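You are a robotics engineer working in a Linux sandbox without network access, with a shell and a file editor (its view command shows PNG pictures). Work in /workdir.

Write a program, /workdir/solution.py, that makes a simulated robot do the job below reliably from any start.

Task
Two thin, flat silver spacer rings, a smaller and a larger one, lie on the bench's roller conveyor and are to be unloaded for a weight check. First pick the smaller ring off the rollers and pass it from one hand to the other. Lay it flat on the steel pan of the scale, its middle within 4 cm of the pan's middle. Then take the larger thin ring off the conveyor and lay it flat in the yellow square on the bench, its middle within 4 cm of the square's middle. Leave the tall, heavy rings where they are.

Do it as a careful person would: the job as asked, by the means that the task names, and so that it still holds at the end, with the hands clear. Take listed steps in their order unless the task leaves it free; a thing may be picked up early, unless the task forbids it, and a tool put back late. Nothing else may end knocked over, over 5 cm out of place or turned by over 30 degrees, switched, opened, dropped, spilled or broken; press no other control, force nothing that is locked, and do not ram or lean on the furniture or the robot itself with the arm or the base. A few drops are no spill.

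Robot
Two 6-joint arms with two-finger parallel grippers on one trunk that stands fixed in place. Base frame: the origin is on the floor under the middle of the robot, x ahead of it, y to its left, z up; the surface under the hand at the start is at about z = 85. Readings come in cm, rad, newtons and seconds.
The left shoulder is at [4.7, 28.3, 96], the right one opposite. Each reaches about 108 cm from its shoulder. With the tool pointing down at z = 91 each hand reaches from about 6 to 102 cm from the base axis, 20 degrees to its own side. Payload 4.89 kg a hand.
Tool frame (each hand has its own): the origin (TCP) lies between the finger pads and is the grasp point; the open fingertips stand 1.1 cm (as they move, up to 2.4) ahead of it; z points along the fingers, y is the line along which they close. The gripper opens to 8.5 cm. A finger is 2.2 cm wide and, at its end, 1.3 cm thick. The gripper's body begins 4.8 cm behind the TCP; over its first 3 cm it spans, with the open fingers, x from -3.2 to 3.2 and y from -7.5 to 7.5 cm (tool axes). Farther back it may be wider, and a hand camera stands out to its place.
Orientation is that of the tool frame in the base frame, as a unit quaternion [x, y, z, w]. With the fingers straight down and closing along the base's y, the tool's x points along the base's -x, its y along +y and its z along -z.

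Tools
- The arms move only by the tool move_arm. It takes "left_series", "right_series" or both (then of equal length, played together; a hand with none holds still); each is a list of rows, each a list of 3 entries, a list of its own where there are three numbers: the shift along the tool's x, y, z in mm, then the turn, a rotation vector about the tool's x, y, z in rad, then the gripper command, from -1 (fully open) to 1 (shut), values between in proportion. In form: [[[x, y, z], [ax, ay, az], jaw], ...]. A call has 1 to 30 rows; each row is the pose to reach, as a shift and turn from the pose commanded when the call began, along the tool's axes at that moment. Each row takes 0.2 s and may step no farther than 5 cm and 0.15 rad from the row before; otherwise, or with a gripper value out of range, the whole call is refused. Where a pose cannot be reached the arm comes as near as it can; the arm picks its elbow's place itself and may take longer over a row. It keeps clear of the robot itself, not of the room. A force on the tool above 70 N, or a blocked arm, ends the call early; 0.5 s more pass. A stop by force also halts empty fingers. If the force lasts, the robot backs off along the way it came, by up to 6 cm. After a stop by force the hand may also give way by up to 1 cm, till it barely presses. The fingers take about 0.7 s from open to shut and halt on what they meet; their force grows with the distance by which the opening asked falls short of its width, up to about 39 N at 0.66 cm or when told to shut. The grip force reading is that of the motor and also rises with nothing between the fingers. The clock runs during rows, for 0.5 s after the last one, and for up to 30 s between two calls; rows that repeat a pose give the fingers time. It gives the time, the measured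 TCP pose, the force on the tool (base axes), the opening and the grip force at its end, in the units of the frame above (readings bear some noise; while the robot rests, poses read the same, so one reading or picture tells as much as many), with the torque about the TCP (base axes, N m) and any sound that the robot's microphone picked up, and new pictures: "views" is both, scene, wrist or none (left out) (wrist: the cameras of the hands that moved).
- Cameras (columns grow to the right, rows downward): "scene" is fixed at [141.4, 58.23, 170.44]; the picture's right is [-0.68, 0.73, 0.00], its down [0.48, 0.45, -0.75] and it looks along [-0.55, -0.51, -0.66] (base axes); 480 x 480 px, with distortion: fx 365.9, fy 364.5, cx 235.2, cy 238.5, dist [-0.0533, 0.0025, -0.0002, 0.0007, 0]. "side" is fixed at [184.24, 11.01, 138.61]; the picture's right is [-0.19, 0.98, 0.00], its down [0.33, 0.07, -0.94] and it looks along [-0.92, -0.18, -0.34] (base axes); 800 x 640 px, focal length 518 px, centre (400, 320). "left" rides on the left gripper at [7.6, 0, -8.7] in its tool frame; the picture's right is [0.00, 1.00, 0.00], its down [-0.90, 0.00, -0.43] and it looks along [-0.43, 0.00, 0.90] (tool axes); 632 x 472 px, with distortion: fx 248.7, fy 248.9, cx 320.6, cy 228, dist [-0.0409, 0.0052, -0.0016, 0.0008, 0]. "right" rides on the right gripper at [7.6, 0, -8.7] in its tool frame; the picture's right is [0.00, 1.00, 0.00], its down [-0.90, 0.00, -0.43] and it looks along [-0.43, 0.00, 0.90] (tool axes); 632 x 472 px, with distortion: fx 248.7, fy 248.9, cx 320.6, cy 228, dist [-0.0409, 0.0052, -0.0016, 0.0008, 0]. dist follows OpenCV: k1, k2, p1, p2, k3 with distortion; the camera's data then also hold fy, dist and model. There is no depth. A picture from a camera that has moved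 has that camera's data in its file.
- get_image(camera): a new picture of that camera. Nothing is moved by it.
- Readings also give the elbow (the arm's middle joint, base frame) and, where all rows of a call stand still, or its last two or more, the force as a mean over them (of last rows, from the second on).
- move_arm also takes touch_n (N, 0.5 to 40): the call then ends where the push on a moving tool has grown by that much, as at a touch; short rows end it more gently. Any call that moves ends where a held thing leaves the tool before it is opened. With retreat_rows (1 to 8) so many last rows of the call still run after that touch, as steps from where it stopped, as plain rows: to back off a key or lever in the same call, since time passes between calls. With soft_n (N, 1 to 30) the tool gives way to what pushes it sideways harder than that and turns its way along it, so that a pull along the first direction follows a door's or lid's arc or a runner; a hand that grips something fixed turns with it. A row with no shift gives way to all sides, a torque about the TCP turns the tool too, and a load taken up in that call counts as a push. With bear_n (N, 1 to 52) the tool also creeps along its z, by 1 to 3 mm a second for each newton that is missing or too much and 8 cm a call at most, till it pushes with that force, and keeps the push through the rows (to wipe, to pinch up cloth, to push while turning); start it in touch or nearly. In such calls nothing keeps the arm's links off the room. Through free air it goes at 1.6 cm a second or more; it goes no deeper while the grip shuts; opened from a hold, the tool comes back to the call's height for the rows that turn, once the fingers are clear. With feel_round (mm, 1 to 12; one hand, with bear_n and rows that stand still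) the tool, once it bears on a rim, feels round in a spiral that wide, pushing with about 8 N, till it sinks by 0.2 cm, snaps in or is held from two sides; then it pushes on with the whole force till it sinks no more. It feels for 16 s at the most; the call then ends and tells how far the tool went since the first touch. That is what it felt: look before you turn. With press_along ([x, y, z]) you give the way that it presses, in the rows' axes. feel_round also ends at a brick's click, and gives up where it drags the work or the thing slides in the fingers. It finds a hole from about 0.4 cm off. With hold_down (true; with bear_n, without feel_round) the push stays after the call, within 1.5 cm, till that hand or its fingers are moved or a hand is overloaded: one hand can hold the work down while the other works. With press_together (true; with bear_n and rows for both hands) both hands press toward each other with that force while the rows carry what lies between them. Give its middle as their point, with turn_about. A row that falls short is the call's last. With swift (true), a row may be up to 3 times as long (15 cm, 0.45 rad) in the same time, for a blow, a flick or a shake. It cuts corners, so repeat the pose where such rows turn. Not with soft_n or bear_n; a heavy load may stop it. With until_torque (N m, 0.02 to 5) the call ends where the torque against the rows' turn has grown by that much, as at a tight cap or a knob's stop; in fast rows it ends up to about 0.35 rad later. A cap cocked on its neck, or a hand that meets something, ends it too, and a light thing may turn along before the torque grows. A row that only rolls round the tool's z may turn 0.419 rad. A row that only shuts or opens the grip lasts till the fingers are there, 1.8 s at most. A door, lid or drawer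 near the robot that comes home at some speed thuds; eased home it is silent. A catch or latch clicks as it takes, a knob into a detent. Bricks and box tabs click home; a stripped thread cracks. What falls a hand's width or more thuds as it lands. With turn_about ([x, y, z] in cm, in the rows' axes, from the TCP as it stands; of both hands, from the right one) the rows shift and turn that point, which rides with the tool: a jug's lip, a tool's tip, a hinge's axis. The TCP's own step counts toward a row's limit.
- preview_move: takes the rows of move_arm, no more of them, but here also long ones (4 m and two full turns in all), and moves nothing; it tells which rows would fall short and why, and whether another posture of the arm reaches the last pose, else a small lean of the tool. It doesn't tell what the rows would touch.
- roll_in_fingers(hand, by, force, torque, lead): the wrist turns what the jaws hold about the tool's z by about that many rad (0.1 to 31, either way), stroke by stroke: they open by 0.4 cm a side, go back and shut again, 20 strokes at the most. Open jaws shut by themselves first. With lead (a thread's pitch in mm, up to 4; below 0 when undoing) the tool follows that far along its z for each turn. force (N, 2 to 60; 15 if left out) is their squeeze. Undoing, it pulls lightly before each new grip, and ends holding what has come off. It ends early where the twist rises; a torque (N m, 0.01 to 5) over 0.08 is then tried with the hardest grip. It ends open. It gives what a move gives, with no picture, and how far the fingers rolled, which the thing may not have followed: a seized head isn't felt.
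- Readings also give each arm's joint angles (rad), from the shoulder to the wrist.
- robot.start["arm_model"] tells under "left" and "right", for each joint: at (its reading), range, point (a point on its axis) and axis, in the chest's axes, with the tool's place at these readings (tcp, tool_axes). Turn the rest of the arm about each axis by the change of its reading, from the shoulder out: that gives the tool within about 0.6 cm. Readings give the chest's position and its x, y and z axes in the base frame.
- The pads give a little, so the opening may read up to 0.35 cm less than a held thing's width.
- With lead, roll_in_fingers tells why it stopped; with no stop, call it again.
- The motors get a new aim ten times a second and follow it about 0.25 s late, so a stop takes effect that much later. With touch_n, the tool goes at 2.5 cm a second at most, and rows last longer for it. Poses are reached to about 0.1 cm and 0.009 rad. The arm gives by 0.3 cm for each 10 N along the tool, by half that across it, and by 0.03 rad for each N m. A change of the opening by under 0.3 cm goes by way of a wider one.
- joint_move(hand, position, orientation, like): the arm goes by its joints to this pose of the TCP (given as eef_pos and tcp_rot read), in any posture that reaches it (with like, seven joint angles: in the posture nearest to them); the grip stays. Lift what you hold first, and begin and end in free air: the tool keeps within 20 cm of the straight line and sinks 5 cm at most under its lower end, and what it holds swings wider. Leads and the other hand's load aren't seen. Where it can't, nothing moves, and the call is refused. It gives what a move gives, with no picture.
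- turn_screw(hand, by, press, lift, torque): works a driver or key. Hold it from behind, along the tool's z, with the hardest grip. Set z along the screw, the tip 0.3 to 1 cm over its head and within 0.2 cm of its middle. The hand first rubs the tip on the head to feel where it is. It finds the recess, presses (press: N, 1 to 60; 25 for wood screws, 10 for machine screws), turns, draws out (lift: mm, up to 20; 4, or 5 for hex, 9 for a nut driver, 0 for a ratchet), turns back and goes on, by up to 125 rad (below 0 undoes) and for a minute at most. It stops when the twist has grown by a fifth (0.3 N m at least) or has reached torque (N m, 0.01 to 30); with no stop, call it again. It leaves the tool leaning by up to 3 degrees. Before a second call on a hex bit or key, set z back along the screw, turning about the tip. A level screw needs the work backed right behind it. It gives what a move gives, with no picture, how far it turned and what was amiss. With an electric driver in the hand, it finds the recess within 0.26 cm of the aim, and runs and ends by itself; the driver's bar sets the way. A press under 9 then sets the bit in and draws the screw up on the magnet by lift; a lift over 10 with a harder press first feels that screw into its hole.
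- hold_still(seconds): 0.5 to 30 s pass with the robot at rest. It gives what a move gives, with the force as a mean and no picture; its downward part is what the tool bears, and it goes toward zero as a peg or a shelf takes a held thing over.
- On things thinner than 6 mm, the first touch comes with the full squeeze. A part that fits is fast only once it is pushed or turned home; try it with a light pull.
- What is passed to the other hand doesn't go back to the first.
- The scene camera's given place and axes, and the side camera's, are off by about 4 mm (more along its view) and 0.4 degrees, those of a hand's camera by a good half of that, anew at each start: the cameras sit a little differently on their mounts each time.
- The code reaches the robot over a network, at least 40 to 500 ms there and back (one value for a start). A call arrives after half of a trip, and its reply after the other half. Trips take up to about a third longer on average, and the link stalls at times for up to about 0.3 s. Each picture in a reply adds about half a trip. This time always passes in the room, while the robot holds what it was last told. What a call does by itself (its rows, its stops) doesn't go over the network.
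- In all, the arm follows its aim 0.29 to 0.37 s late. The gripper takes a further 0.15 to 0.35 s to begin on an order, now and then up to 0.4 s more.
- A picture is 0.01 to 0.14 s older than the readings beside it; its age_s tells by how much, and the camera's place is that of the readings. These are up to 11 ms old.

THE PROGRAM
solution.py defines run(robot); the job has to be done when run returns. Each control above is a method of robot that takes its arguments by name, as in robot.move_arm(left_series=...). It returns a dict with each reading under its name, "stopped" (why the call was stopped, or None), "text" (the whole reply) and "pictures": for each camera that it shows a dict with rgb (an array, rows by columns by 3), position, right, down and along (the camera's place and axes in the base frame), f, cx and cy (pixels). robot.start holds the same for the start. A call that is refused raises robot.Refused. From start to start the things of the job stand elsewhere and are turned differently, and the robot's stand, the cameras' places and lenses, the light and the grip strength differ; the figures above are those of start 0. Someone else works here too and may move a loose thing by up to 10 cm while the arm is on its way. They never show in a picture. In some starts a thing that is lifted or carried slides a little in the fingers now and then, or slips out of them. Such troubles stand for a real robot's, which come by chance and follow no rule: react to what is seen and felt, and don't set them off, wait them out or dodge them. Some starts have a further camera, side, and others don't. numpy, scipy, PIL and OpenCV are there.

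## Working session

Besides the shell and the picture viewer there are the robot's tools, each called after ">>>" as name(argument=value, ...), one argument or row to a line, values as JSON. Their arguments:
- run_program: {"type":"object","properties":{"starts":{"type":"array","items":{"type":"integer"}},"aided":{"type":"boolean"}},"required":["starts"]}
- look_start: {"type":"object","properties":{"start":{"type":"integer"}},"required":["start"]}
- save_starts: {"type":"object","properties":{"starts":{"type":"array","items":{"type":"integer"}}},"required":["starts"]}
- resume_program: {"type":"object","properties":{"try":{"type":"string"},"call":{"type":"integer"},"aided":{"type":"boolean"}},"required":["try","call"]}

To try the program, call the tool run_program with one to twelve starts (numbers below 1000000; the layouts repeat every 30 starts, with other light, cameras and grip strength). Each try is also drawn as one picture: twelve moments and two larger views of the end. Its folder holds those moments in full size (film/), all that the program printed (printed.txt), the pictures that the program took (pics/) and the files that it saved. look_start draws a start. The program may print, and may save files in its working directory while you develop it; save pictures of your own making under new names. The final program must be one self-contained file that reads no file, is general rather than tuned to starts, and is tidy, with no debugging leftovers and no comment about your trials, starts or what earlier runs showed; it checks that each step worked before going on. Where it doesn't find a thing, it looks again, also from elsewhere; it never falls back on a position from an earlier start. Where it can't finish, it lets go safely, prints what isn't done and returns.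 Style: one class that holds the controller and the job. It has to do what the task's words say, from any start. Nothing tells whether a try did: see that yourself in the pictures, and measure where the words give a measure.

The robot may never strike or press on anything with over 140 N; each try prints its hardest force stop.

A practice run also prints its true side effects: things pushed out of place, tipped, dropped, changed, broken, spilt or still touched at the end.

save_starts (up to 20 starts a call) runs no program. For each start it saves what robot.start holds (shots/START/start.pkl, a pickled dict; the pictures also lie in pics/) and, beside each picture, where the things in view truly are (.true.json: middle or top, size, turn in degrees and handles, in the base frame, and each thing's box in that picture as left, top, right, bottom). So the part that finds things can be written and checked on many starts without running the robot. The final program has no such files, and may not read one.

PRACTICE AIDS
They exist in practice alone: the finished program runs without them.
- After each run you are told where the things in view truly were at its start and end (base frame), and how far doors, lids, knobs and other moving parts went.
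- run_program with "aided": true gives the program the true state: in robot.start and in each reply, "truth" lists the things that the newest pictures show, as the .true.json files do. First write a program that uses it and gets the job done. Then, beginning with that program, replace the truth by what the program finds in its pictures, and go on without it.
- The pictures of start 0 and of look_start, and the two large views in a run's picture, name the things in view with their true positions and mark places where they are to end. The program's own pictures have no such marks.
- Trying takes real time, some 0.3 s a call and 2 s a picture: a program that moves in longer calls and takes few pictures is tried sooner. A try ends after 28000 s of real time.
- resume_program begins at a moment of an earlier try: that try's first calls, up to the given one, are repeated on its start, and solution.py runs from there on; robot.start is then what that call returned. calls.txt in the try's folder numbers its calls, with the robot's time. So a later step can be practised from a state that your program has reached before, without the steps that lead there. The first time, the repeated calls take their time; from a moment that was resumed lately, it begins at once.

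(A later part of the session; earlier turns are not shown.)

>>> run_program(
  starts=[19,21,25,26,28,52],
  aided=true,
)

```text
start 19: the program ran to its end; ended at 156 s after 82 calls; force stops 0; side effects: none; picture: runs/021_start19/film.png
truly, at the start (base frame, cm): small spacer ring middle [83.2, 28.5, 91.4], turned 97.0 degrees; scale pan top [79.5, -48.5, 91.0], turned -90.0 degrees; large spacer ring middle [81.9, 53.1, 91.4], turned 116.0 degrees; yellow square top [74.0, -9.0, 85.0], turned -90.0 degrees; track start button middle [61.0, 13.7, 91.7], slid to -0.0 (shut 0.0, open 0.4); thirty-first bench conveyor roller middle [79.0, 38.2, 89.4], turned to -0.0 degrees (shut 0.0, open 360.0); thirty-second bench conveyor roller middle [79.0, 33.7, 89.4], turned to -0.0 degrees (shut 0.0, open 360.0); thirtieth bench conveyor roller middle [79.0, 42.8, 89.4], turned to -0.0 degrees (shut 0.0, open 360.0); track stop button middle [66.5, 13.7, 91.7], slid to -0.0 (shut 0.0, open 0.4); thirty-third bench conveyor roller middle [79.0, 29.1, 89.4], turned to -0.0 degrees (shut 0.0, open 360.0); twenty-ninth bench conveyor roller middle [79.0, 47.4, 89.4], turned to -0.0 degrees (shut 0.0, open 360.0); thirty-fourth bench conveyor roller middle [79.0, 24.5, 89.4], turned to -0.0 degrees (shut 0.0, open 360.0); track direction switch middle [73.5, 13.7, 92.3], turned to 0.0 degrees (shut 0.0, open 70.0); twenty-eighth bench conveyor roller middle [79.0, 52.0, 89.4], turned to 0.0 degrees (shut 0.0, open 360.0); twenty-seventh bench conveyor roller middle [79.0, 56.5, 89.4], turned to -0.0 degrees (shut 0.0, open 360.0); track power switch middle [82.5, 13.7, 92.3], turned to 70.0 degrees (shut 0.0, open 70.0)
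truly, at the end (base frame, cm): small spacer ring middle [79.3, -48.3, 91.4], turned 55.0 degrees; scale pan top [79.5, -48.5, 91.0], turned -90.0 degrees; large spacer ring middle [74.2, -8.7, 85.4], turned 71.0 degrees; yellow square top [74.0, -9.0, 85.0], turned -90.0 degrees; tare button middle [60.7, -56.0, 89.2], slid to -0.0 (shut 0.0, open 0.2); thirtieth bench conveyor roller middle [79.0, 42.8, 89.4], turned to -0.0 degrees (shut 0.0, open 360.0); thirty-first bench conveyor roller middle [79.0, 38.2, 89.4], turned to -0.0 degrees (shut 0.0, open 360.0); twenty-ninth bench conveyor roller middle [79.0, 47.4, 89.4], turned to -0.0 degrees (shut 0.0, open 360.0); bench scale middle [77.3, -48.5, 88.0], turned -90.0 degrees; track start button middle [61.0, 13.7, 91.7], slid to -0.0 (shut 0.0, open 0.4); thirty-second bench conveyor roller middle [79.0, 33.7, 89.4], turned to -0.0 degrees (shut 0.0, open 360.0); twenty-eighth bench conveyor roller middle [79.0, 52.0, 89.4], turned to -0.0 degrees (shut 0.0, open 360.0); thirty-third bench conveyor roller middle [79.0, 29.1, 89.4], turned to -0.0 degrees (shut 0.0, open 360.0); track stop button middle [66.5, 13.7, 91.7], slid to -0.0 (shut 0.0, open 0.4); twenty-seventh bench conveyor roller middle [79.0, 56.5, 89.4], turned to -0.0 degrees (shut 0.0, open 360.0); thirty-fourth bench conveyor roller middle [79.0, 24.5, 89.4], turned to -0.0 degrees (shut 0.0, open 360.0)
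truly, parts that move: track start button slides from 0 (shut) to 4 (open) mm: -0 at the start, -0 to -0 on the way, -0 at the end; thirty-first bench conveyor roller turns from 0 (shut) to 360 (open) degrees: -0 at the start, -0 to -0 on the way, -0 at the end; thirty-second bench conveyor roller turns from 0 (shut) to 360 (open) degrees: -0 at the start, -0 to -0 on the way, -0 at the end; thirtieth bench conveyor roller turns from 0 (shut) to 360 (open) degrees: -0 at the start, -0 to -0 on the way, -0 at the end; track stop button slides from 0 (shut) to 4 (open) mm: -0 at the start, -0 to -0 on the way, -0 at the end; thirty-third bench conveyor roller turns from 0 (shut) to 360 (open) degrees: -0 at the start, -0 to -0 on the way, -0 at the end; twenty-ninth bench conveyor roller turns from 0 (shut) to 360 (open) degrees: -0 at the start, -0 to -0 on the way, -0 at the end; thirty-fourth bench conveyor roller turns from 0 (shut) to 360 (open) degrees: -0 at the start, -0 to -0 on the way, -0 at the end
Both rings are in place.

start 21: the program ran to its end; ended at 154 s after 81 calls; force stops 0; side effects: none; picture: runs/021_start21/film.png
truly, at the start (base frame, cm): small spacer ring middle [74.2, 29.4, 91.4], turned 61.0 degrees; scale pan top [84.5, -48.5, 91.0], turned -90.0 degrees; large spacer ring middle [93.3, 43.3, 91.4], turned -10.0 degrees; yellow square top [79.0, -9.0, 85.0], turned -90.0 degrees; track start button middle [66.0, 13.7, 91.7], slid to -0.0 (shut 0.0, open 0.4); track stop button middle [71.5, 13.7, 91.7], slid to -0.0 (shut 0.0, open 0.4); track direction switch middle [78.5, 13.7, 92.3], turned to 0.0 degrees (shut 0.0, open 70.0); thirty-fourth bench conveyor roller middle [84.0, 24.5, 89.4], turned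 to 0.0 degrees (shut 0.0, open 360.0); thirty-third bench conveyor roller middle [84.0, 29.1, 89.4], turned to -0.0 degrees (shut 0.0, open 360.0); thirty-second bench conveyor roller middle [84.0, 33.6, 89.4], turned to -0.0 degrees (shut 0.0, open 360.0); thirty-first bench conveyor roller middle [84.0, 38.2, 89.4], turned to -0.0 degrees (shut 0.0, open 360.0); track power switch middle [87.5, 13.7, 92.3], turned to 70.0 degrees (shut 0.0, open 70.0); tare button middle [65.7, -56.0, 89.2], slid to -0.0 (shut 0.0, open 0.2); thirtieth bench conveyor roller middle [84.0, 42.8, 89.4], turned to -0.0 degrees (shut 0.0, open 360.0); bench scale middle [82.2, -48.5, 88.0], turned -90.0 degrees; twenty-ninth bench conveyor roller middle [84.0, 47.4, 89.4], turned to -0.0 degrees (shut 0.0, open 360.0)
truly, at the end (base frame, cm): small spacer ring middle [84.5, -48.4, 91.4], turned 20.0 degrees; scale pan top [84.5, -48.5, 91.0], turned -90.0 degrees; large spacer ring middle [79.4, -8.6, 85.4], turned -48.0 degrees; yellow square top [79.0, -9.0, 85.0], turned -90.0 degrees; tare button middle [65.7, -56.0, 89.2], slid to -0.0 (shut 0.0, open 0.2); track start button middle [66.0, 13.7, 91.7], slid to -0.0 (shut 0.0, open 0.4); thirtieth bench conveyor roller middle [84.0, 42.8, 89.4], turned to -0.0 degrees (shut 0.0, open 360.0); thirty-first bench conveyor roller middle [84.0, 38.2, 89.4], turned to -0.0 degrees (shut 0.0, open 360.0); twenty-ninth bench conveyor roller middle [84.0, 47.4, 89.4], turned to -0.0 degrees (shut 0.0, open 360.0); bench scale middle [82.2, -48.5, 88.0], turned -90.0 degrees; track stop button middle [71.5, 13.7, 91.7], slid to -0.0 (shut 0.0, open 0.4); thirty-second bench conveyor roller middle [84.0, 33.6, 89.4], turned to 0.0 degrees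 (shut 0.0, open 360.0); twenty-eighth bench conveyor roller middle [84.0, 51.9, 89.4], turned to 0.0 degrees (shut 0.0, open 360.0); thirty-third bench conveyor roller middle [84.0, 29.1, 89.4], turned to 0.0 degrees (shut 0.0, open 360.0); twenty-seventh bench conveyor roller middle [84.0, 56.5, 89.4], turned to 0.0 degrees (shut 0.0, open 360.0); thirty-fourth bench conveyor roller middle [84.0, 24.5, 89.4], turned to 0.0 degrees (shut 0.0, open 360.0)
truly, parts that move: track start button slides from 0 (shut) to 4 (open) mm: -0 at the start, -0 to -0 on the way, -0 at the end; track stop button slides from 0 (shut) to 4 (open) mm: -0 at the start, -0 to -0 on the way, -0 at the end; track direction switch turns from 0 (shut) to 70 (open) degrees: 0 at the start, 0 to 0 on the way, 0 at the end; thirty-fourth bench conveyor roller turns from 0 (shut) to 360 (open) degrees: 0 at the start, 0 to 0 on the way, 0 at the end; thirty-third bench conveyor roller turns from 0 (shut) to 360 (open) degrees: -0 at the start, -0 to -0 on the way, 0 at the end; thirty-second bench conveyor roller turns from 0 (shut) to 360 (open) degrees: -0 at the start, -0 to -0 on the way, 0 at the end; thirty-first bench conveyor roller turns from 0 (shut) to 360 (open) degrees: -0 at the start, -0 to -0 on the way, -0 at the end; track power switch turns from 0 (shut) to 70 (open) degrees: 70 at the start, 70 to 70 on the way, 70 at the end
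Both rings are in place.

start 25: the program ran to its end; ended at 165 s after 82 calls; force stops 0; side effects: none; picture: runs/021_start25/film.png
truly, at the start (base frame, cm): small spacer ring middle [74.7, 32.3, 91.4], turned -15.0 degrees; scale pan top [84.5, -48.5, 91.0], turned -90.0 degrees; large spacer ring middle [78.7, 53.4, 91.4], turned 177.0 degrees; yellow square top [79.0, -9.0, 85.0], turned -90.0 degrees; track start button middle [66.0, 13.7, 91.7], slid to -0.0 (shut 0.0, open 0.4); track stop button middle [71.5, 13.7, 91.7], slid to -0.0 (shut 0.0, open 0.4); track direction switch middle [78.5, 13.7, 92.3], turned to 0.0 degrees (shut 0.0, open 70.0); thirty-third bench conveyor roller middle [84.0, 29.1, 89.4], turned to -0.0 degrees (shut 0.0, open 360.0); thirty-fourth bench conveyor roller middle [84.0, 24.5, 89.4], turned to 0.0 degrees (shut 0.0, open 360.0); thirty-second bench conveyor roller middle [84.0, 33.7, 89.4], turned to -0.0 degrees (shut 0.0, open 360.0); thirty-first bench conveyor roller middle [84.0, 38.2, 89.4], turned to -0.0 degrees (shut 0.0, open 360.0); track power switch middle [87.5, 13.7, 92.3], turned to 70.0 degrees (shut 0.0, open 70.0); thirtieth bench conveyor roller middle [84.0, 42.8, 89.4], turned to -0.0 degrees (shut 0.0, open 360.0)
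truly, at the end (base frame, cm): small spacer ring middle [84.3, -48.5, 91.4], turned -58.0 degrees; scale pan top [84.5, -48.5, 91.0], turned -90.0 degrees; large spacer ring middle [79.3, -8.4, 85.4], turned 163.0 degrees; yellow square top [79.0, -9.0, 85.0], turned -90.0 degrees; tare button middle [65.7, -56.0, 89.2], slid to -0.0 (shut 0.0, open 0.2); track start button middle [66.0, 13.7, 91.7], slid to -0.0 (shut 0.0, open 0.4); thirtieth bench conveyor roller middle [84.0, 42.8, 89.4], turned to -0.0 degrees (shut 0.0, open 360.0); thirty-first bench conveyor roller middle [84.0, 38.2, 89.4], turned to 0.0 degrees (shut 0.0, open 360.0); twenty-ninth bench conveyor roller middle [84.0, 47.4, 89.4], turned to 0.0 degrees (shut 0.0, open 360.0); bench scale middle [82.3, -48.5, 88.0], turned -90.0 degrees; track stop button middle [71.5, 13.7, 91.7], slid to -0.0 (shut 0.0, open 0.4); thirty-second bench conveyor roller middle [84.0, 33.7, 89.4], turned to 0.0 degrees (shut 0.0, open 360.0); twenty-eighth bench conveyor roller middle [84.0, 52.0, 89.4], turned to 0.0 degrees (shut 0.0, open 360.0); thirty-third bench conveyor roller middle [84.0, 29.1, 89.4], turned to 0.0 degrees (shut 0.0, open 360.0); twenty-seventh bench conveyor roller middle [84.0, 56.5, 89.4], turned to 0.0 degrees (shut 0.0, open 360.0); thirty-fourth bench conveyor roller middle [84.0, 24.5, 89.4], turned to 0.0 degrees (shut 0.0, open 360.0)
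truly, parts that move: track start button slides from 0 (shut) to 4 (open) mm: -0 at the start, -0 to -0 on the way, -0 at the end; track stop button slides from 0 (shut) to 4 (open) mm: -0 at the start, -0 to -0 on the way, -0 at the end; track direction switch turns from 0 (shut) to 70 (open) degrees: 0 at the start, 0 to 0 on the way, 0 at the end; thirty-third bench conveyor roller turns from 0 (shut) to 360 (open) degrees: -0 at the start, -0 to -0 on the way, 0 at the end; thirty-fourth bench conveyor roller turns from 0 (shut) to 360 (open) degrees: 0 at the start, 0 to 0 on the way, 0 at the end; thirty-second bench conveyor roller turns from 0 (shut) to 360 (open) degrees: -0 at the start, -0 to -0 on the way, 0 at the end; thirty-first bench conveyor roller turns from 0 (shut) to 360 (open) degrees: -0 at the start, -0 to -0 on the way, 0 at the end; track power switch turns from 0 (shut) to 70 (open) degrees: 70 at the start, 70 to 70 on the way, 70 at the end
Both rings are in place.

start 26: the program ran to its end; ended at 159 s after 82 calls; force stops 0; side effects: none; picture: runs/021_start26/film.png
truly, at the start (base frame, cm): small spacer ring middle [75.5, 23.6, 91.4], turned -4.0 degrees; scale pan top [84.5, -53.5, 91.0], turned -90.0 degrees; large spacer ring middle [77.1, 48.0, 91.4], turned 61.0 degrees; yellow square top [79.0, -14.0, 85.0], turned -90.0 degrees; track start button middle [66.0, 8.7, 91.7], slid to -0.0 (shut 0.0, open 0.4); track stop button middle [71.5, 8.7, 91.7], slid to -0.0 (shut 0.0, open 0.4); track direction switch middle [78.5, 8.7, 92.3], turned to 0.0 degrees (shut 0.0, open 70.0)
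truly, at the end (base frame, cm): small spacer ring middle [84.6, -53.6, 91.4], turned -41.0 degrees; scale pan top [84.5, -53.5, 91.0], turned -90.0 degrees; large spacer ring middle [79.3, -13.1, 85.4], turned 91.0 degrees; yellow square top [79.0, -14.0, 85.0], turned -90.0 degrees; tare button middle [65.7, -61.0, 89.2], slid to -0.0 (shut 0.0, open 0.2); twenty-ninth bench conveyor roller middle [84.0, 42.4, 89.4], turned to -0.0 degrees (shut 0.0, open 360.0); thirtieth bench conveyor roller middle [84.0, 37.8, 89.4], turned to -0.0 degrees (shut 0.0, open 360.0); twenty-eighth bench conveyor roller middle [84.0, 46.9, 89.4], turned to -0.0 degrees (shut 0.0, open 360.0); thirty-first bench conveyor roller middle [84.0, 33.2, 89.4], turned to -0.0 degrees (shut 0.0, open 360.0); twenty-seventh bench conveyor roller middle [84.0, 51.5, 89.4], turned to -0.0 degrees (shut 0.0, open 360.0); bench scale middle [82.2, -53.5, 88.0], turned -90.0 degrees; thirty-second bench conveyor roller middle [84.0, 28.6, 89.4], turned to -0.0 degrees (shut 0.0, open 360.0); track start button middle [66.0, 8.7, 91.7], slid to -0.0 (shut 0.0, open 0.4); twenty-sixth bench conveyor roller middle [84.0, 56.1, 89.4], turned to 0.0 degrees (shut 0.0, open 360.0); thirty-third bench conveyor roller middle [84.0, 24.1, 89.4], turned to -0.0 degrees (shut 0.0, open 360.0); twenty-fifth bench conveyor roller middle [84.0, 60.7, 89.4], turned to 0.0 degrees (shut 0.0, open 360.0)
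truly, parts that move: track start button slides from 0 (shut) to 4 (open) mm: -0 at the start, -0 to -0 on the way, -0 at the end; track stop button slides from 0 (shut) to 4 (open) mm: -0 at the start, -0 to -0 on the way, -0 at the end; track direction switch turns from 0 (shut) to 70 (open) degrees: 0 at the start, 0 to 0 on the way, 0 at the end; track power switch turns from 0 (shut) to 70 (open) degrees: 70 at the start, 70 to 70 on the way, 70 at the end; track emergency switch slides from 0 (shut) to 8 (open) mm: 0 at the start, 0 to 0 on the way, 0 at the end; thirty-fourth bench conveyor roller turns from 0 (shut) to 360 (open) degrees: -0 at the start, -0 to -0 on the way, -0 at the end; tare button slides from 0 (shut) to 2 (open) mm: -0 at the start, -0 to -0 on the way, -0 at the end; tool drawer slides from 0 (shut) to 380 (open) mm: 0 at the start, 0 to 0 on the way, 0 at the end
Both rings are in place.

start 28: the program ran to its end; ended at 162 s after 82 calls; force stops 0; side effects: none; picture: runs/021_start28/film.png
truly, at the start (base frame, cm): small spacer ring middle [82.7, 24.1, 91.4], turned -39.0 degrees; scale pan top [84.5, -53.5, 91.0], turned -90.0 degrees; large spacer ring middle [84.6, 47.5, 91.4], turned -80.0 degrees; yellow square top [79.0, -14.0, 85.0], turned -90.0 degrees; track start button middle [66.0, 8.7, 91.7], slid to -0.0 (shut 0.0, open 0.4); track stop button middle [71.5, 8.7, 91.7], slid to -0.0 (shut 0.0, open 0.4); track direction switch middle [78.5, 8.7, 92.3], turned to 0.0 degrees (shut 0.0, open 70.0); thirty-third bench conveyor roller middle [84.0, 24.1, 89.4], turned to -0.0 degrees (shut 0.0, open 360.0); thirty-fourth bench conveyor roller middle [84.0, 19.5, 89.4], turned to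 -0.0 degrees (shut 0.0, open 360.0); thirty-second bench conveyor roller middle [84.0, 28.6, 89.4], turned to -0.0 degrees (shut 0.0, open 360.0); thirty-first bench conveyor roller middle [84.0, 33.2, 89.4], turned to -0.0 degrees (shut 0.0, open 360.0)
truly, at the end (base frame, cm): small spacer ring middle [84.3, -53.1, 91.4], turned -66.0 degrees; scale pan top [84.5, -53.5, 91.0], turned -90.0 degrees; large spacer ring middle [79.8, -13.8, 85.4], turned -53.0 degrees; yellow square top [79.0, -14.0, 85.0], turned -90.0 degrees; tare button middle [65.7, -61.0, 89.2], slid to -0.0 (shut 0.0, open 0.2); twenty-ninth bench conveyor roller middle [84.0, 42.4, 89.4], turned to 0.0 degrees (shut 0.0, open 360.0); thirtieth bench conveyor roller middle [84.0, 37.8, 89.4], turned to -0.0 degrees (shut 0.0, open 360.0); twenty-eighth bench conveyor roller middle [84.0, 46.9, 89.4], turned to -0.0 degrees (shut 0.0, open 360.0); thirty-first bench conveyor roller middle [84.0, 33.2, 89.4], turned to -0.0 degrees (shut 0.0, open 360.0); twenty-seventh bench conveyor roller middle [84.0, 51.5, 89.4], turned to -0.0 degrees (shut 0.0, open 360.0); bench scale middle [82.2, -53.5, 88.0], turned -90.0 degrees; track start button middle [66.0, 8.7, 91.7], slid to -0.0 (shut 0.0, open 0.4); thirty-second bench conveyor roller middle [84.0, 28.6, 89.4], turned to -0.0 degrees (shut 0.0, open 360.0); twenty-sixth bench conveyor roller middle [84.0, 56.1, 89.4], turned to 0.0 degrees (shut 0.0, open 360.0); thirty-third bench conveyor roller middle [84.0, 24.1, 89.4], turned to -0.0 degrees (shut 0.0, open 360.0); track stop button middle [71.5, 8.7, 91.7], slid to -0.0 (shut 0.0, open 0.4)
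truly, parts that move: track start button slides from 0 (shut) to 4 (open) mm: -0 at the start, -0 to -0 on the way, -0 at the end; track stop button slides from 0 (shut) to 4 (open) mm: -0 at the start, -0 to -0 on the way, -0 at the end; track direction switch turns from 0 (shut) to 70 (open) degrees: 0 at the start, 0 to 0 on the way, 0 at the end; thirty-third bench conveyor roller turns from 0 (shut) to 360 (open) degrees: -0 at the start, -0 to -0 on the way, -0 at the end; thirty-fourth bench conveyor roller turns from 0 (shut) to 360 (open) degrees: -0 at the start, -0 to -0 on the way, -0 at the end; thirty-second bench conveyor roller turns from 0 (shut) to 360 (open) degrees: -0 at the start, -0 to -0 on the way, -0 at the end; thirty-first bench conveyor roller turns from 0 (shut) to 360 (open) degrees: -0 at the start, -0 to -0 on the way, -0 at the end; track power switch turns from 0 (shut) to 70 (open) degrees: 70 at the start, 70 to 70 on the way, 70 at the end
Both rings are in place.

start 52: the program ran to its end; ended at 177 s after 82 calls; force stops 0; side effects: none; picture: runs/021_start52/film.png
truly, at the start (base frame, cm): small spacer ring middle [92.1, 33.6, 91.4], turned 169.0 degrees; scale pan top [89.5, -43.5, 91.0], turned -90.0 degrees; large spacer ring middle [88.5, 56.4, 91.4], turned -101.0 degrees; yellow square top [84.0, -4.0, 85.0], turned -90.0 degrees; track start button middle [71.0, 18.7, 91.7], slid to -0.0 (shut 0.0, open 0.4); track stop button middle [76.5, 18.7, 91.7], slid to -0.0 (shut 0.0, open 0.4); track direction switch middle [83.5, 18.7, 92.3], turned to 0.0 degrees (shut 0.0, open 70.0)
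truly, at the end (base frame, cm): small spacer ring middle [89.4, -43.1, 91.4], turned 95.0 degrees; scale pan top [89.5, -43.5, 91.0], turned -90.0 degrees; large spacer ring middle [84.6, -3.9, 85.4], turned -79.0 degrees; yellow square top [84.0, -4.0, 85.0], turned -90.0 degrees; tare button middle [70.7, -51.0, 89.2], slid to -0.0 (shut 0.0, open 0.2); track start button middle [71.0, 18.7, 91.7], slid to -0.0 (shut 0.0, open 0.4); track stop button middle [76.5, 18.7, 91.7], slid to -0.0 (shut 0.0, open 0.4); tool drawer middle [57.2, -32.0, 72.0], slid to 0.0 (shut 0.0, open 38.0); thirty-first bench conveyor roller middle [89.0, 43.2, 89.4], turned to -0.0 degrees (shut 0.0, open 360.0); thirty-second bench conveyor roller middle [89.0, 38.6, 89.4], turned to -0.0 degrees (shut 0.0, open 360.0); bench scale middle [87.2, -43.5, 88.0], turned -90.0 degrees; thirtieth bench conveyor roller middle [89.0, 47.8, 89.4], turned to -0.0 degrees (shut 0.0, open 360.0); track direction switch middle [83.5, 18.7, 92.3], turned to 0.0 degrees (shut 0.0, open 70.0); thirty-third bench conveyor roller middle [89.0, 34.1, 89.4], turned to -0.0 degrees (shut 0.0, open 360.0); twenty-ninth bench conveyor roller middle [89.0, 52.4, 89.4], turned to 0.0 degrees (shut 0.0, open 360.0)
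truly, parts that move: track start button slides from 0 (shut) to 4 (open) mm: -0 at the start, -0 to -0 on the way, -0 at the end; track stop button slides from 0 (shut) to 4 (open) mm: -0 at the start, -0 to -0 on the way, -0 at the end; track direction switch turns from 0 (shut) to 70 (open) degrees: 0 at the start, 0 to 0 on the way, 0 at the end; track power switch turns from 0 (shut) to 70 (open) degrees: 70 at the start, 70 to 70 on the way, 70 at the end; track emergency switch slides from 0 (shut) to 8 (open) mm: 0 at the start, 0 to 0 on the way, 0 at the end; tare button slides from 0 (shut) to 2 (open) mm: -0 at the start, -0 to -0 on the way, -0 at the end; tool drawer slides from 0 (shut) to 380 (open) mm: 0 at the start, 0 to 0 on the way, 0 at the end; thirtieth bench conveyor roller turns from 0 (shut) to 360 (open) degrees: -0 at the start, -0 to -0 on the way, -0 at the end
Both rings are in place.
```

```bash
cd /workdir && cp core.py solution.py && wc solution.py && sed -n 1,330p solution.py
```

```text
  961  5674 49899 solution.py
"""Unload two spacer rings from a roller conveyor.

The small ring is pinched at its rim by the left hand, passed level to the right
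hand and laid on the scale; the large ring is laid in the yellow square.
Lengths are in cm and angles in rad, in the base frame unless said otherwise.
"""
import itertools
from collections import namedtuple
from types import SimpleNamespace

import cv2
import numpy as np
from scipy import ndimage
from scipy.spatial.transform import Rotation

UP = np.array([0.0, 0.0, 1.0])

# The rings: outer radius, width of the rim, thickness.
RADIUS = {"small": 6.0, "large": 7.2}
RIM, THICK = 1.2, 0.8

# The furniture's dimensions; where it stands is found in the pictures.
BENCH = 85.0
PAN_TOP = ROLLER_TOP = BENCH + 6.0
RAIL_TOP = BENCH + 7.2
BUTTON_TOP, BUTTON_PITCH = BENCH + 7.1, 5.5
SQUARE_SIDE, PAN_SIDE = 33.0, 32.0
# Blocks (x from, x to, y from, y to, height over the bench). The conveyor's are
# measured from its green button, with x along the rollers and y along the track.
CONVEYOR_BLOCKS = (
    (-3.0, 36.0, -3.0, 6.0, 6.0),       # control box
    (-1.5, 7.0, -1.5, 1.5, 7.5),        # start and stop buttons
    (10.0, 24.0, -2.5, 2.5, 9.0),       # switches
    (28.5, 33.5, -2.0, 3.5, 11.0),      # emergency stop
    (-0.5, 36.5, 6.0, 8.6, 8.5),        # end plate
    (-0.5, 36.5, 6.0, 170.0, 6.0),      # rollers
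    (-0.5, 1.7, 6.0, 170.0, 7.2),       # near rail
    (34.3, 36.5, 6.0, 170.0, 7.2),      # far rail
    (-0.5, 1.7, 12.0, 15.0, 10.3),      # reflector
    (34.3, 37.5, 12.0, 15.5, 10.3),     # light barrier
)
SCALE_BLOCKS = (
    (-16.0, 16.0, -16.0, 16.0, 6.0),    # pan
    (-21.5, -16.0, -10.5, 10.5, 4.5),   # display
)

# The gripper.
FULL_GAP, PINCH_GAP = 8.5, 3.6
TIP, FINGER_HALF_WIDTH = 2.38, 1.1
CAMERA = np.array([7.6, 0.0, -8.7])
# Its cross-sections when opened to PINCH_GAP: half sizes along the tool's x and y, and z.
GRIPPER = np.array([(1.1, 1.8, TIP), (1.1, 3.1, TIP), (1.1, 3.3, 0.0), (1.4, 4.8, -2.0), (1.5, 7.5, -4.8),
                    (3.2, 3.5, -4.8), (4.0, 4.0, -12.0), (5.0, 5.0, -24.0)])
# The two hands lean opposite ways along the rim, so that they clear each other.
GIVING_LEAN, LEAN_APART = np.radians(15), np.radians(27)
LEANS = (*np.radians([-45, -30, -15, 0]), GIVING_LEAN)
# A pinch of the rim: the hand is turned about the ring's axis, has the ring's middle to one side
# along its y and leans along the rim; its lowest corner is so far below the ring's underside.
Grip = namedtuple("Grip", "turn side lean below")
Ring = namedtuple("Ring", "name centre normal score flat", defaults=(0.0, False))

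# The heights of a carried ring and of a travelling hand.
CARRY_LOW, TRAVEL = BENCH + 6.0, BENCH + 18.0
# The arm's share of its full length, the wrist's twist, and its change in one move.
MAX_STRETCH, MAX_TWIST, MAX_ROLL = 0.985, 2.5, 2.7
# How well an outline matches the picture; the lowest grade is for a ring that the fingers partly hide.
GLIMPSED, POSSIBLE, LIKELY, CERTAIN = 0.32, 0.42, 0.58, 0.68
# How far from the middle of its place a ring may lie.
TOLERANCE = 2.5
MAX_ATTEMPTS, MAX_FAULTS = 30, 6


class RingUnloader:
    """The controller, the perception and the job."""

    def __init__(self, robot):
        self.robot = robot
        self.reading = robot.start
        self.arms = {hand: self.measure_arm(robot.start, hand) for hand in ("left", "right")}
        self.fixed_cameras = [name for name in ("scene", "side") if name in robot.start["pictures"]]
        self.jaw = {"left": -1.0, "right": -1.0}
        self.held = {"left": None, "right": None}
        self.camera_shift = {}
        self.last_seen = {"small": None, "large": None}
        self.failed_grips = []
        self.square = self.pan = self.conveyor = None
        self.passed = False
        self.laid = {"small": False, "large": False}

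    # ------------------------------------------------------------------ the job

    def run(self):
        try:
            self.survey()
            for _ in range(3):
                self.unload("small")
                self.unload("large")
                self.check_both()
                if all(self.laid.values()):
                    break
        except (RuntimeError, self.robot.Refused) as fault:
            print(f"Giving up: {fault}")
            self.let_go_safely()
        self.report()

    def unload(self, name):
        """Bring one ring to its place, taking it up again wherever it is lost."""
        attempts = faults = 0
        while not self.laid[name]:
            if attempts == MAX_ATTEMPTS or faults == MAX_FAULTS:
                raise RuntimeError(f"the {name} ring could not be brought to its place")
            attempts += 1
            try:
                self.laid[name] = self.attempt(name)
            except (RuntimeError, self.robot.Refused) as fault:
                print(f"Starting over with the {name} ring: {fault}")
                faults += 1
                self.let_go_safely()

    def attempt(self, name):
        """Find the ring, pick it up, pass it on if that is due, and lay it down. True if it lies in place."""
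        hand = self.hand_for(name)
        self.park(self.other(hand))
        ring = self.find_ring(hand, name)
        grip = self.plan_grip(hand, ring)
        if not self.pick(hand, ring, grip):
            return False
        if self.due_to_pass(name):
            if not self.fit_to_pass(grip):
                self.lay(hand, self.meeting_place())
                return False
            if not self.hand_over():
                return False
            hand = "right"
        if not self.lay(hand, self.goal(name)):
            return False
        return self.in_place(self.inspect(hand, name, self.goal(name)))

    def due_to_pass(self, name):
        return name == "small" and not self.passed

    def hand_for(self, name):
        """The small ring is the left hand's until it is passed; the large ring is the nearer hand's."""
        if name == "small":
            return "right" if self.passed else "left"
        ring = self.last_seen[name]
        return "right" if ring is not None and ring.centre[1] < self.square.origin[1] + 5.0 else "left"

    def goal(self, name):
        return (self.pan if name == "small" else self.square).origin + UP * THICK / 2

    def in_place(self, ring):
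        return ring is not None and ring.flat and np.linalg.norm(ring.centre - self.goal(ring.name)) < TOLERANCE

    def check_both(self):
        """With the hands clear, see that each ring still lies where it was laid."""
        self.park("left")
        for name in ("large", "small"):
            self.laid[name] = self.in_place(self.inspect("right", name, self.goal(name)))
        self.park("right")

    def report(self):
        missing = [text for text, done in (
            ("passing the small ring between the hands", self.passed),
            ("laying the small ring on the pan", self.laid["small"]),
            ("laying the large ring in the square", self.laid["large"])) if not done]
        print("Not done: " + "; ".join(missing) if missing else "Both rings are in place.")

    def let_go_safely(self):
        """Set down whatever is held, right where it is, and lift both hands."""
        for hand in self.held:
            try:
                if self.held[hand] is not None and self.still_holds(hand):
                    self.set_down(hand)
                self.rise(hand)
            except (RuntimeError, self.robot.Refused) as fault:
                print(f"The {hand} hand could not be cleared: {fault}")

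    # --------------------------------------------------------------- picking up

    def pick(self, hand, ring, grip):
        """Pinch the rim from above and lift. True if the ring is then in the hand."""
        position, axes = self.pinch_pose(ring, *grip)
        self.travel(hand, position + 4.0 * ring.normal, axes, PINCH_GAP)
        view = self.picture(hand)
        seen = self.fit_ring(view, ring.name, ring.centre, ring.normal, 0.4, 0.04)
        if seen.score < GLIMPSED or np.linalg.norm(seen.centre - ring.centre) > 1.5:
            print(f"The {ring.name} ring is no longer where it was seen.")
            return False
        ring = self.settled(view, seen)
        if ring.flat:
            self.calibrate(hand, view, seen, ring)
        position, axes = self.pinch_pose(ring, *grip)
        if not self.grasp(hand, ring, position, axes):
            self.failed_grips.append(position)
            return False
        position, axes = self.pose(hand)
        return self.carry(hand, position + 1.5 * (UP + ring.normal), axes, step=1.0) and self.check_hold(hand)

    def plan_grip(self, hand, ring):
        """The best pinch that is in reach, clear of everything and suits what comes next."""
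        options = []
        for turn, side, lean in itertools.product(np.radians(np.arange(-150, 151, 10)), (-1, 1), LEANS):
            grip = Grip(turn, side, lean, below=-0.05)
            position, axes = self.pinch_pose(ring, *grip)
            tip = position + TIP * axes[:, 2]
            if tip[2] - self.surface(tip, 0.5) > 2.0:
                grip = grip._replace(below=0.4)
            options.append((self.grip_cost(hand, ring, grip), grip))
        options = [option for option in sorted(options)[:60] if np.isfinite(option[0])]
        if not options:
            raise RuntimeError("there is no clear grip on it")
        if not self.due_to_pass(ring.name):
            options = [(cost + self.laying_cost(hand, ring, grip), grip) for cost, grip in options]
        return min(options)[1]

    def grip_cost(self, hand, ring, grip):
        """Low for an easy posture with room to spare, away from any pinch that failed; infinite if impossible."""
        position, axes = self.pinch_pose(ring, *grip)
        stretch, twist = self.posture(hand, position + 4.0 * ring.normal, axes)
        if stretch > MAX_STRETCH or abs(twist) > MAX_TWIST or axes[2, 2] > -0.6:
            return np.inf
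        outline = self.gripper_outline(position, axes)
        room = self.room_to_furniture(outline)
        if room < 0.1:
            return np.inf
        room = min(room, self.room_to_ring(outline, self.last_seen[self.other(ring.name)]))
        return (0.3 * abs(twist) + 1.5 * abs(grip.lean) + 1.5 * np.arccos(-axes[2, 2]) + self.stretch_cost(stretch)
                + 1.5 * max(1.8 - room, 0.0) + 6.0 * (room < 0.1)
                + 5.0 * (self.due_to_pass(ring.name) and not self.fit_to_pass(grip))
                + sum(np.linalg.norm(position - tried) < 3.0 for tried in self.failed_grips))

    def laying_cost(self, hand, ring, grip):
        position, axes = self.pinch_pose(ring, *grip)
        twist = self.posture(hand, position, axes)[1]
        return self.plan_laying(hand, self.in_tool(ring, position, axes), self.goal(ring.name), twist)[0]

    @staticmethod
    def stretch_cost(stretch):
        return 12.0 * max(stretch - 0.93, 0.0) + 100.0 * max(stretch - MAX_STRETCH, 0.0)

    @staticmethod
    def fit_to_pass(grip):
        return grip.side == -1 and grip.lean == GIVING_LEAN

    @staticmethod
    def pinch_pose(ring, turn, side, lean, below):
        """The tool pose with the rim between the fingertips."""
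        tilt = Rotation.align_vectors([ring.normal], [UP])[0].as_matrix()
        axes = tilt @ RingUnloader.hand_axes(turn, lean)
        rim = ring.centre - side * (RADIUS[ring.name] - RIM / 2) * axes[:, 1]
        tip = rim - ring.normal * (THICK / 2 + below - FINGER_HALF_WIDTH * abs(np.sin(lean)))
        return tip - TIP * axes[:, 2], axes

    @staticmethod
    def gripper_outline(position, axes):
        """Points on the gripper and its camera, lowered by the headroom that they need."""
        sections = np.linspace(GRIPPER[:-1], GRIPPER[1:], 4).reshape(-1, 3)
        shape = [sections * (x, y, 1) for x in (-1, 0, 1) for y in (-1, 1)]
        shape = np.vstack(shape + [CAMERA + (x, y, 2.0) for x in (-2, 2) for y in (-2, 2)])
        headroom = np.minimum(0.25 * (TIP - shape[:, 2:]), 1.25) - 0.25
        return position + shape @ axes.T - headroom * UP

    def room_to_furniture(self, points):
        room = 10.0 if points[:, 2].min() >= BENCH else 0.0
        for frame, blocks in self.furniture():
            lower = points[:, 2:] < BENCH + np.array(blocks)[:, 4]
            room = self.block_gaps(frame, blocks, points)[lower].min(initial=room)
        return room

    @staticmethod
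    def room_to_ring(points, ring):
        if ring is None:
            return np.inf
        low = points[points[:, 2] < ring.centre[2] + 1.0]
        from_middle = np.linalg.norm((low - ring.centre)[:, :2], axis=1)
        return (np.abs(from_middle - RADIUS[ring.name] + RIM / 2) - RIM / 2).min(initial=np.inf)

    def grasp(self, hand, ring, position, axes):
        """Bring the open fingers down round the rim and shut them. If that fails, back off."""
        self.move(hand, position + 1.5 * ring.normal, axes, step=1.0, touch_n=4)
        for step in (0.4, 0.1):
            touched = not self.move(hand, position, axes, step=step, touch_n=3)
            short = (self.pose(hand)[0] - position) @ ring.normal
            if touched or short < 0.1:
                break
        if short < 0.4:
            self.set_gap(hand, 0.0)
            if self.holding(hand):
                self.held[hand] = self.in_tool(ring, *self.pose(hand))
                return True
        print(f"The {hand} hand did not get hold of the {ring.name} ring.")
        self.set_gap(hand, PINCH_GAP)
        self.back_off(hand, ring.normal)
        return False

    def let_go(self, hand):
        self.last_seen[self.held[hand].name] = self.held_ring(hand)
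        self.held[hand] = None
        self.set_gap(hand, PINCH_GAP)

    def back_off(self, hand, way=UP):
        position, axes = self.pose(hand)
        self.move(hand, position + 4.0 * way, axes, step=1.0)

    def holding(self, hand):
        return self.jaw[hand] == 1.0 and 0.7 < self.reading[f"{hand}_finger_gap"] < 2.0

    def still_holds(self, hand):
        """Whether the ring is still between the fingers; if not, note where to look for it."""
        if self.holding(hand):
            return True
        ring = self.held_ring(hand)
        print(f"The {ring.name} ring has slipped out of the {hand} hand.")
        self.last_seen[ring.name] = ring
        self.held[hand] = None
        return False

    def check_hold(self, hand):
        """Measure how the ring sits in the fingers now. False if it has left them."""
        view = self.picture(hand)
        if not self.still_holds(hand):
            return False
        ring = self.held_ring(hand)
        seen = self.fit_ring(view, ring.name, ring.centre, ring.normal, 0.3, 0.05)
        if seen.score < LIKELY:
            seen = max(seen, self.fit_in_fingers(view, hand, ring), key=lambda fit: fit.score)
        if seen.score < GLIMPSED:
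            raise RuntimeError(f"it is not seen in the {hand} hand")
        self.held[hand] = self.in_tool(seen, *self.pose(hand))
```

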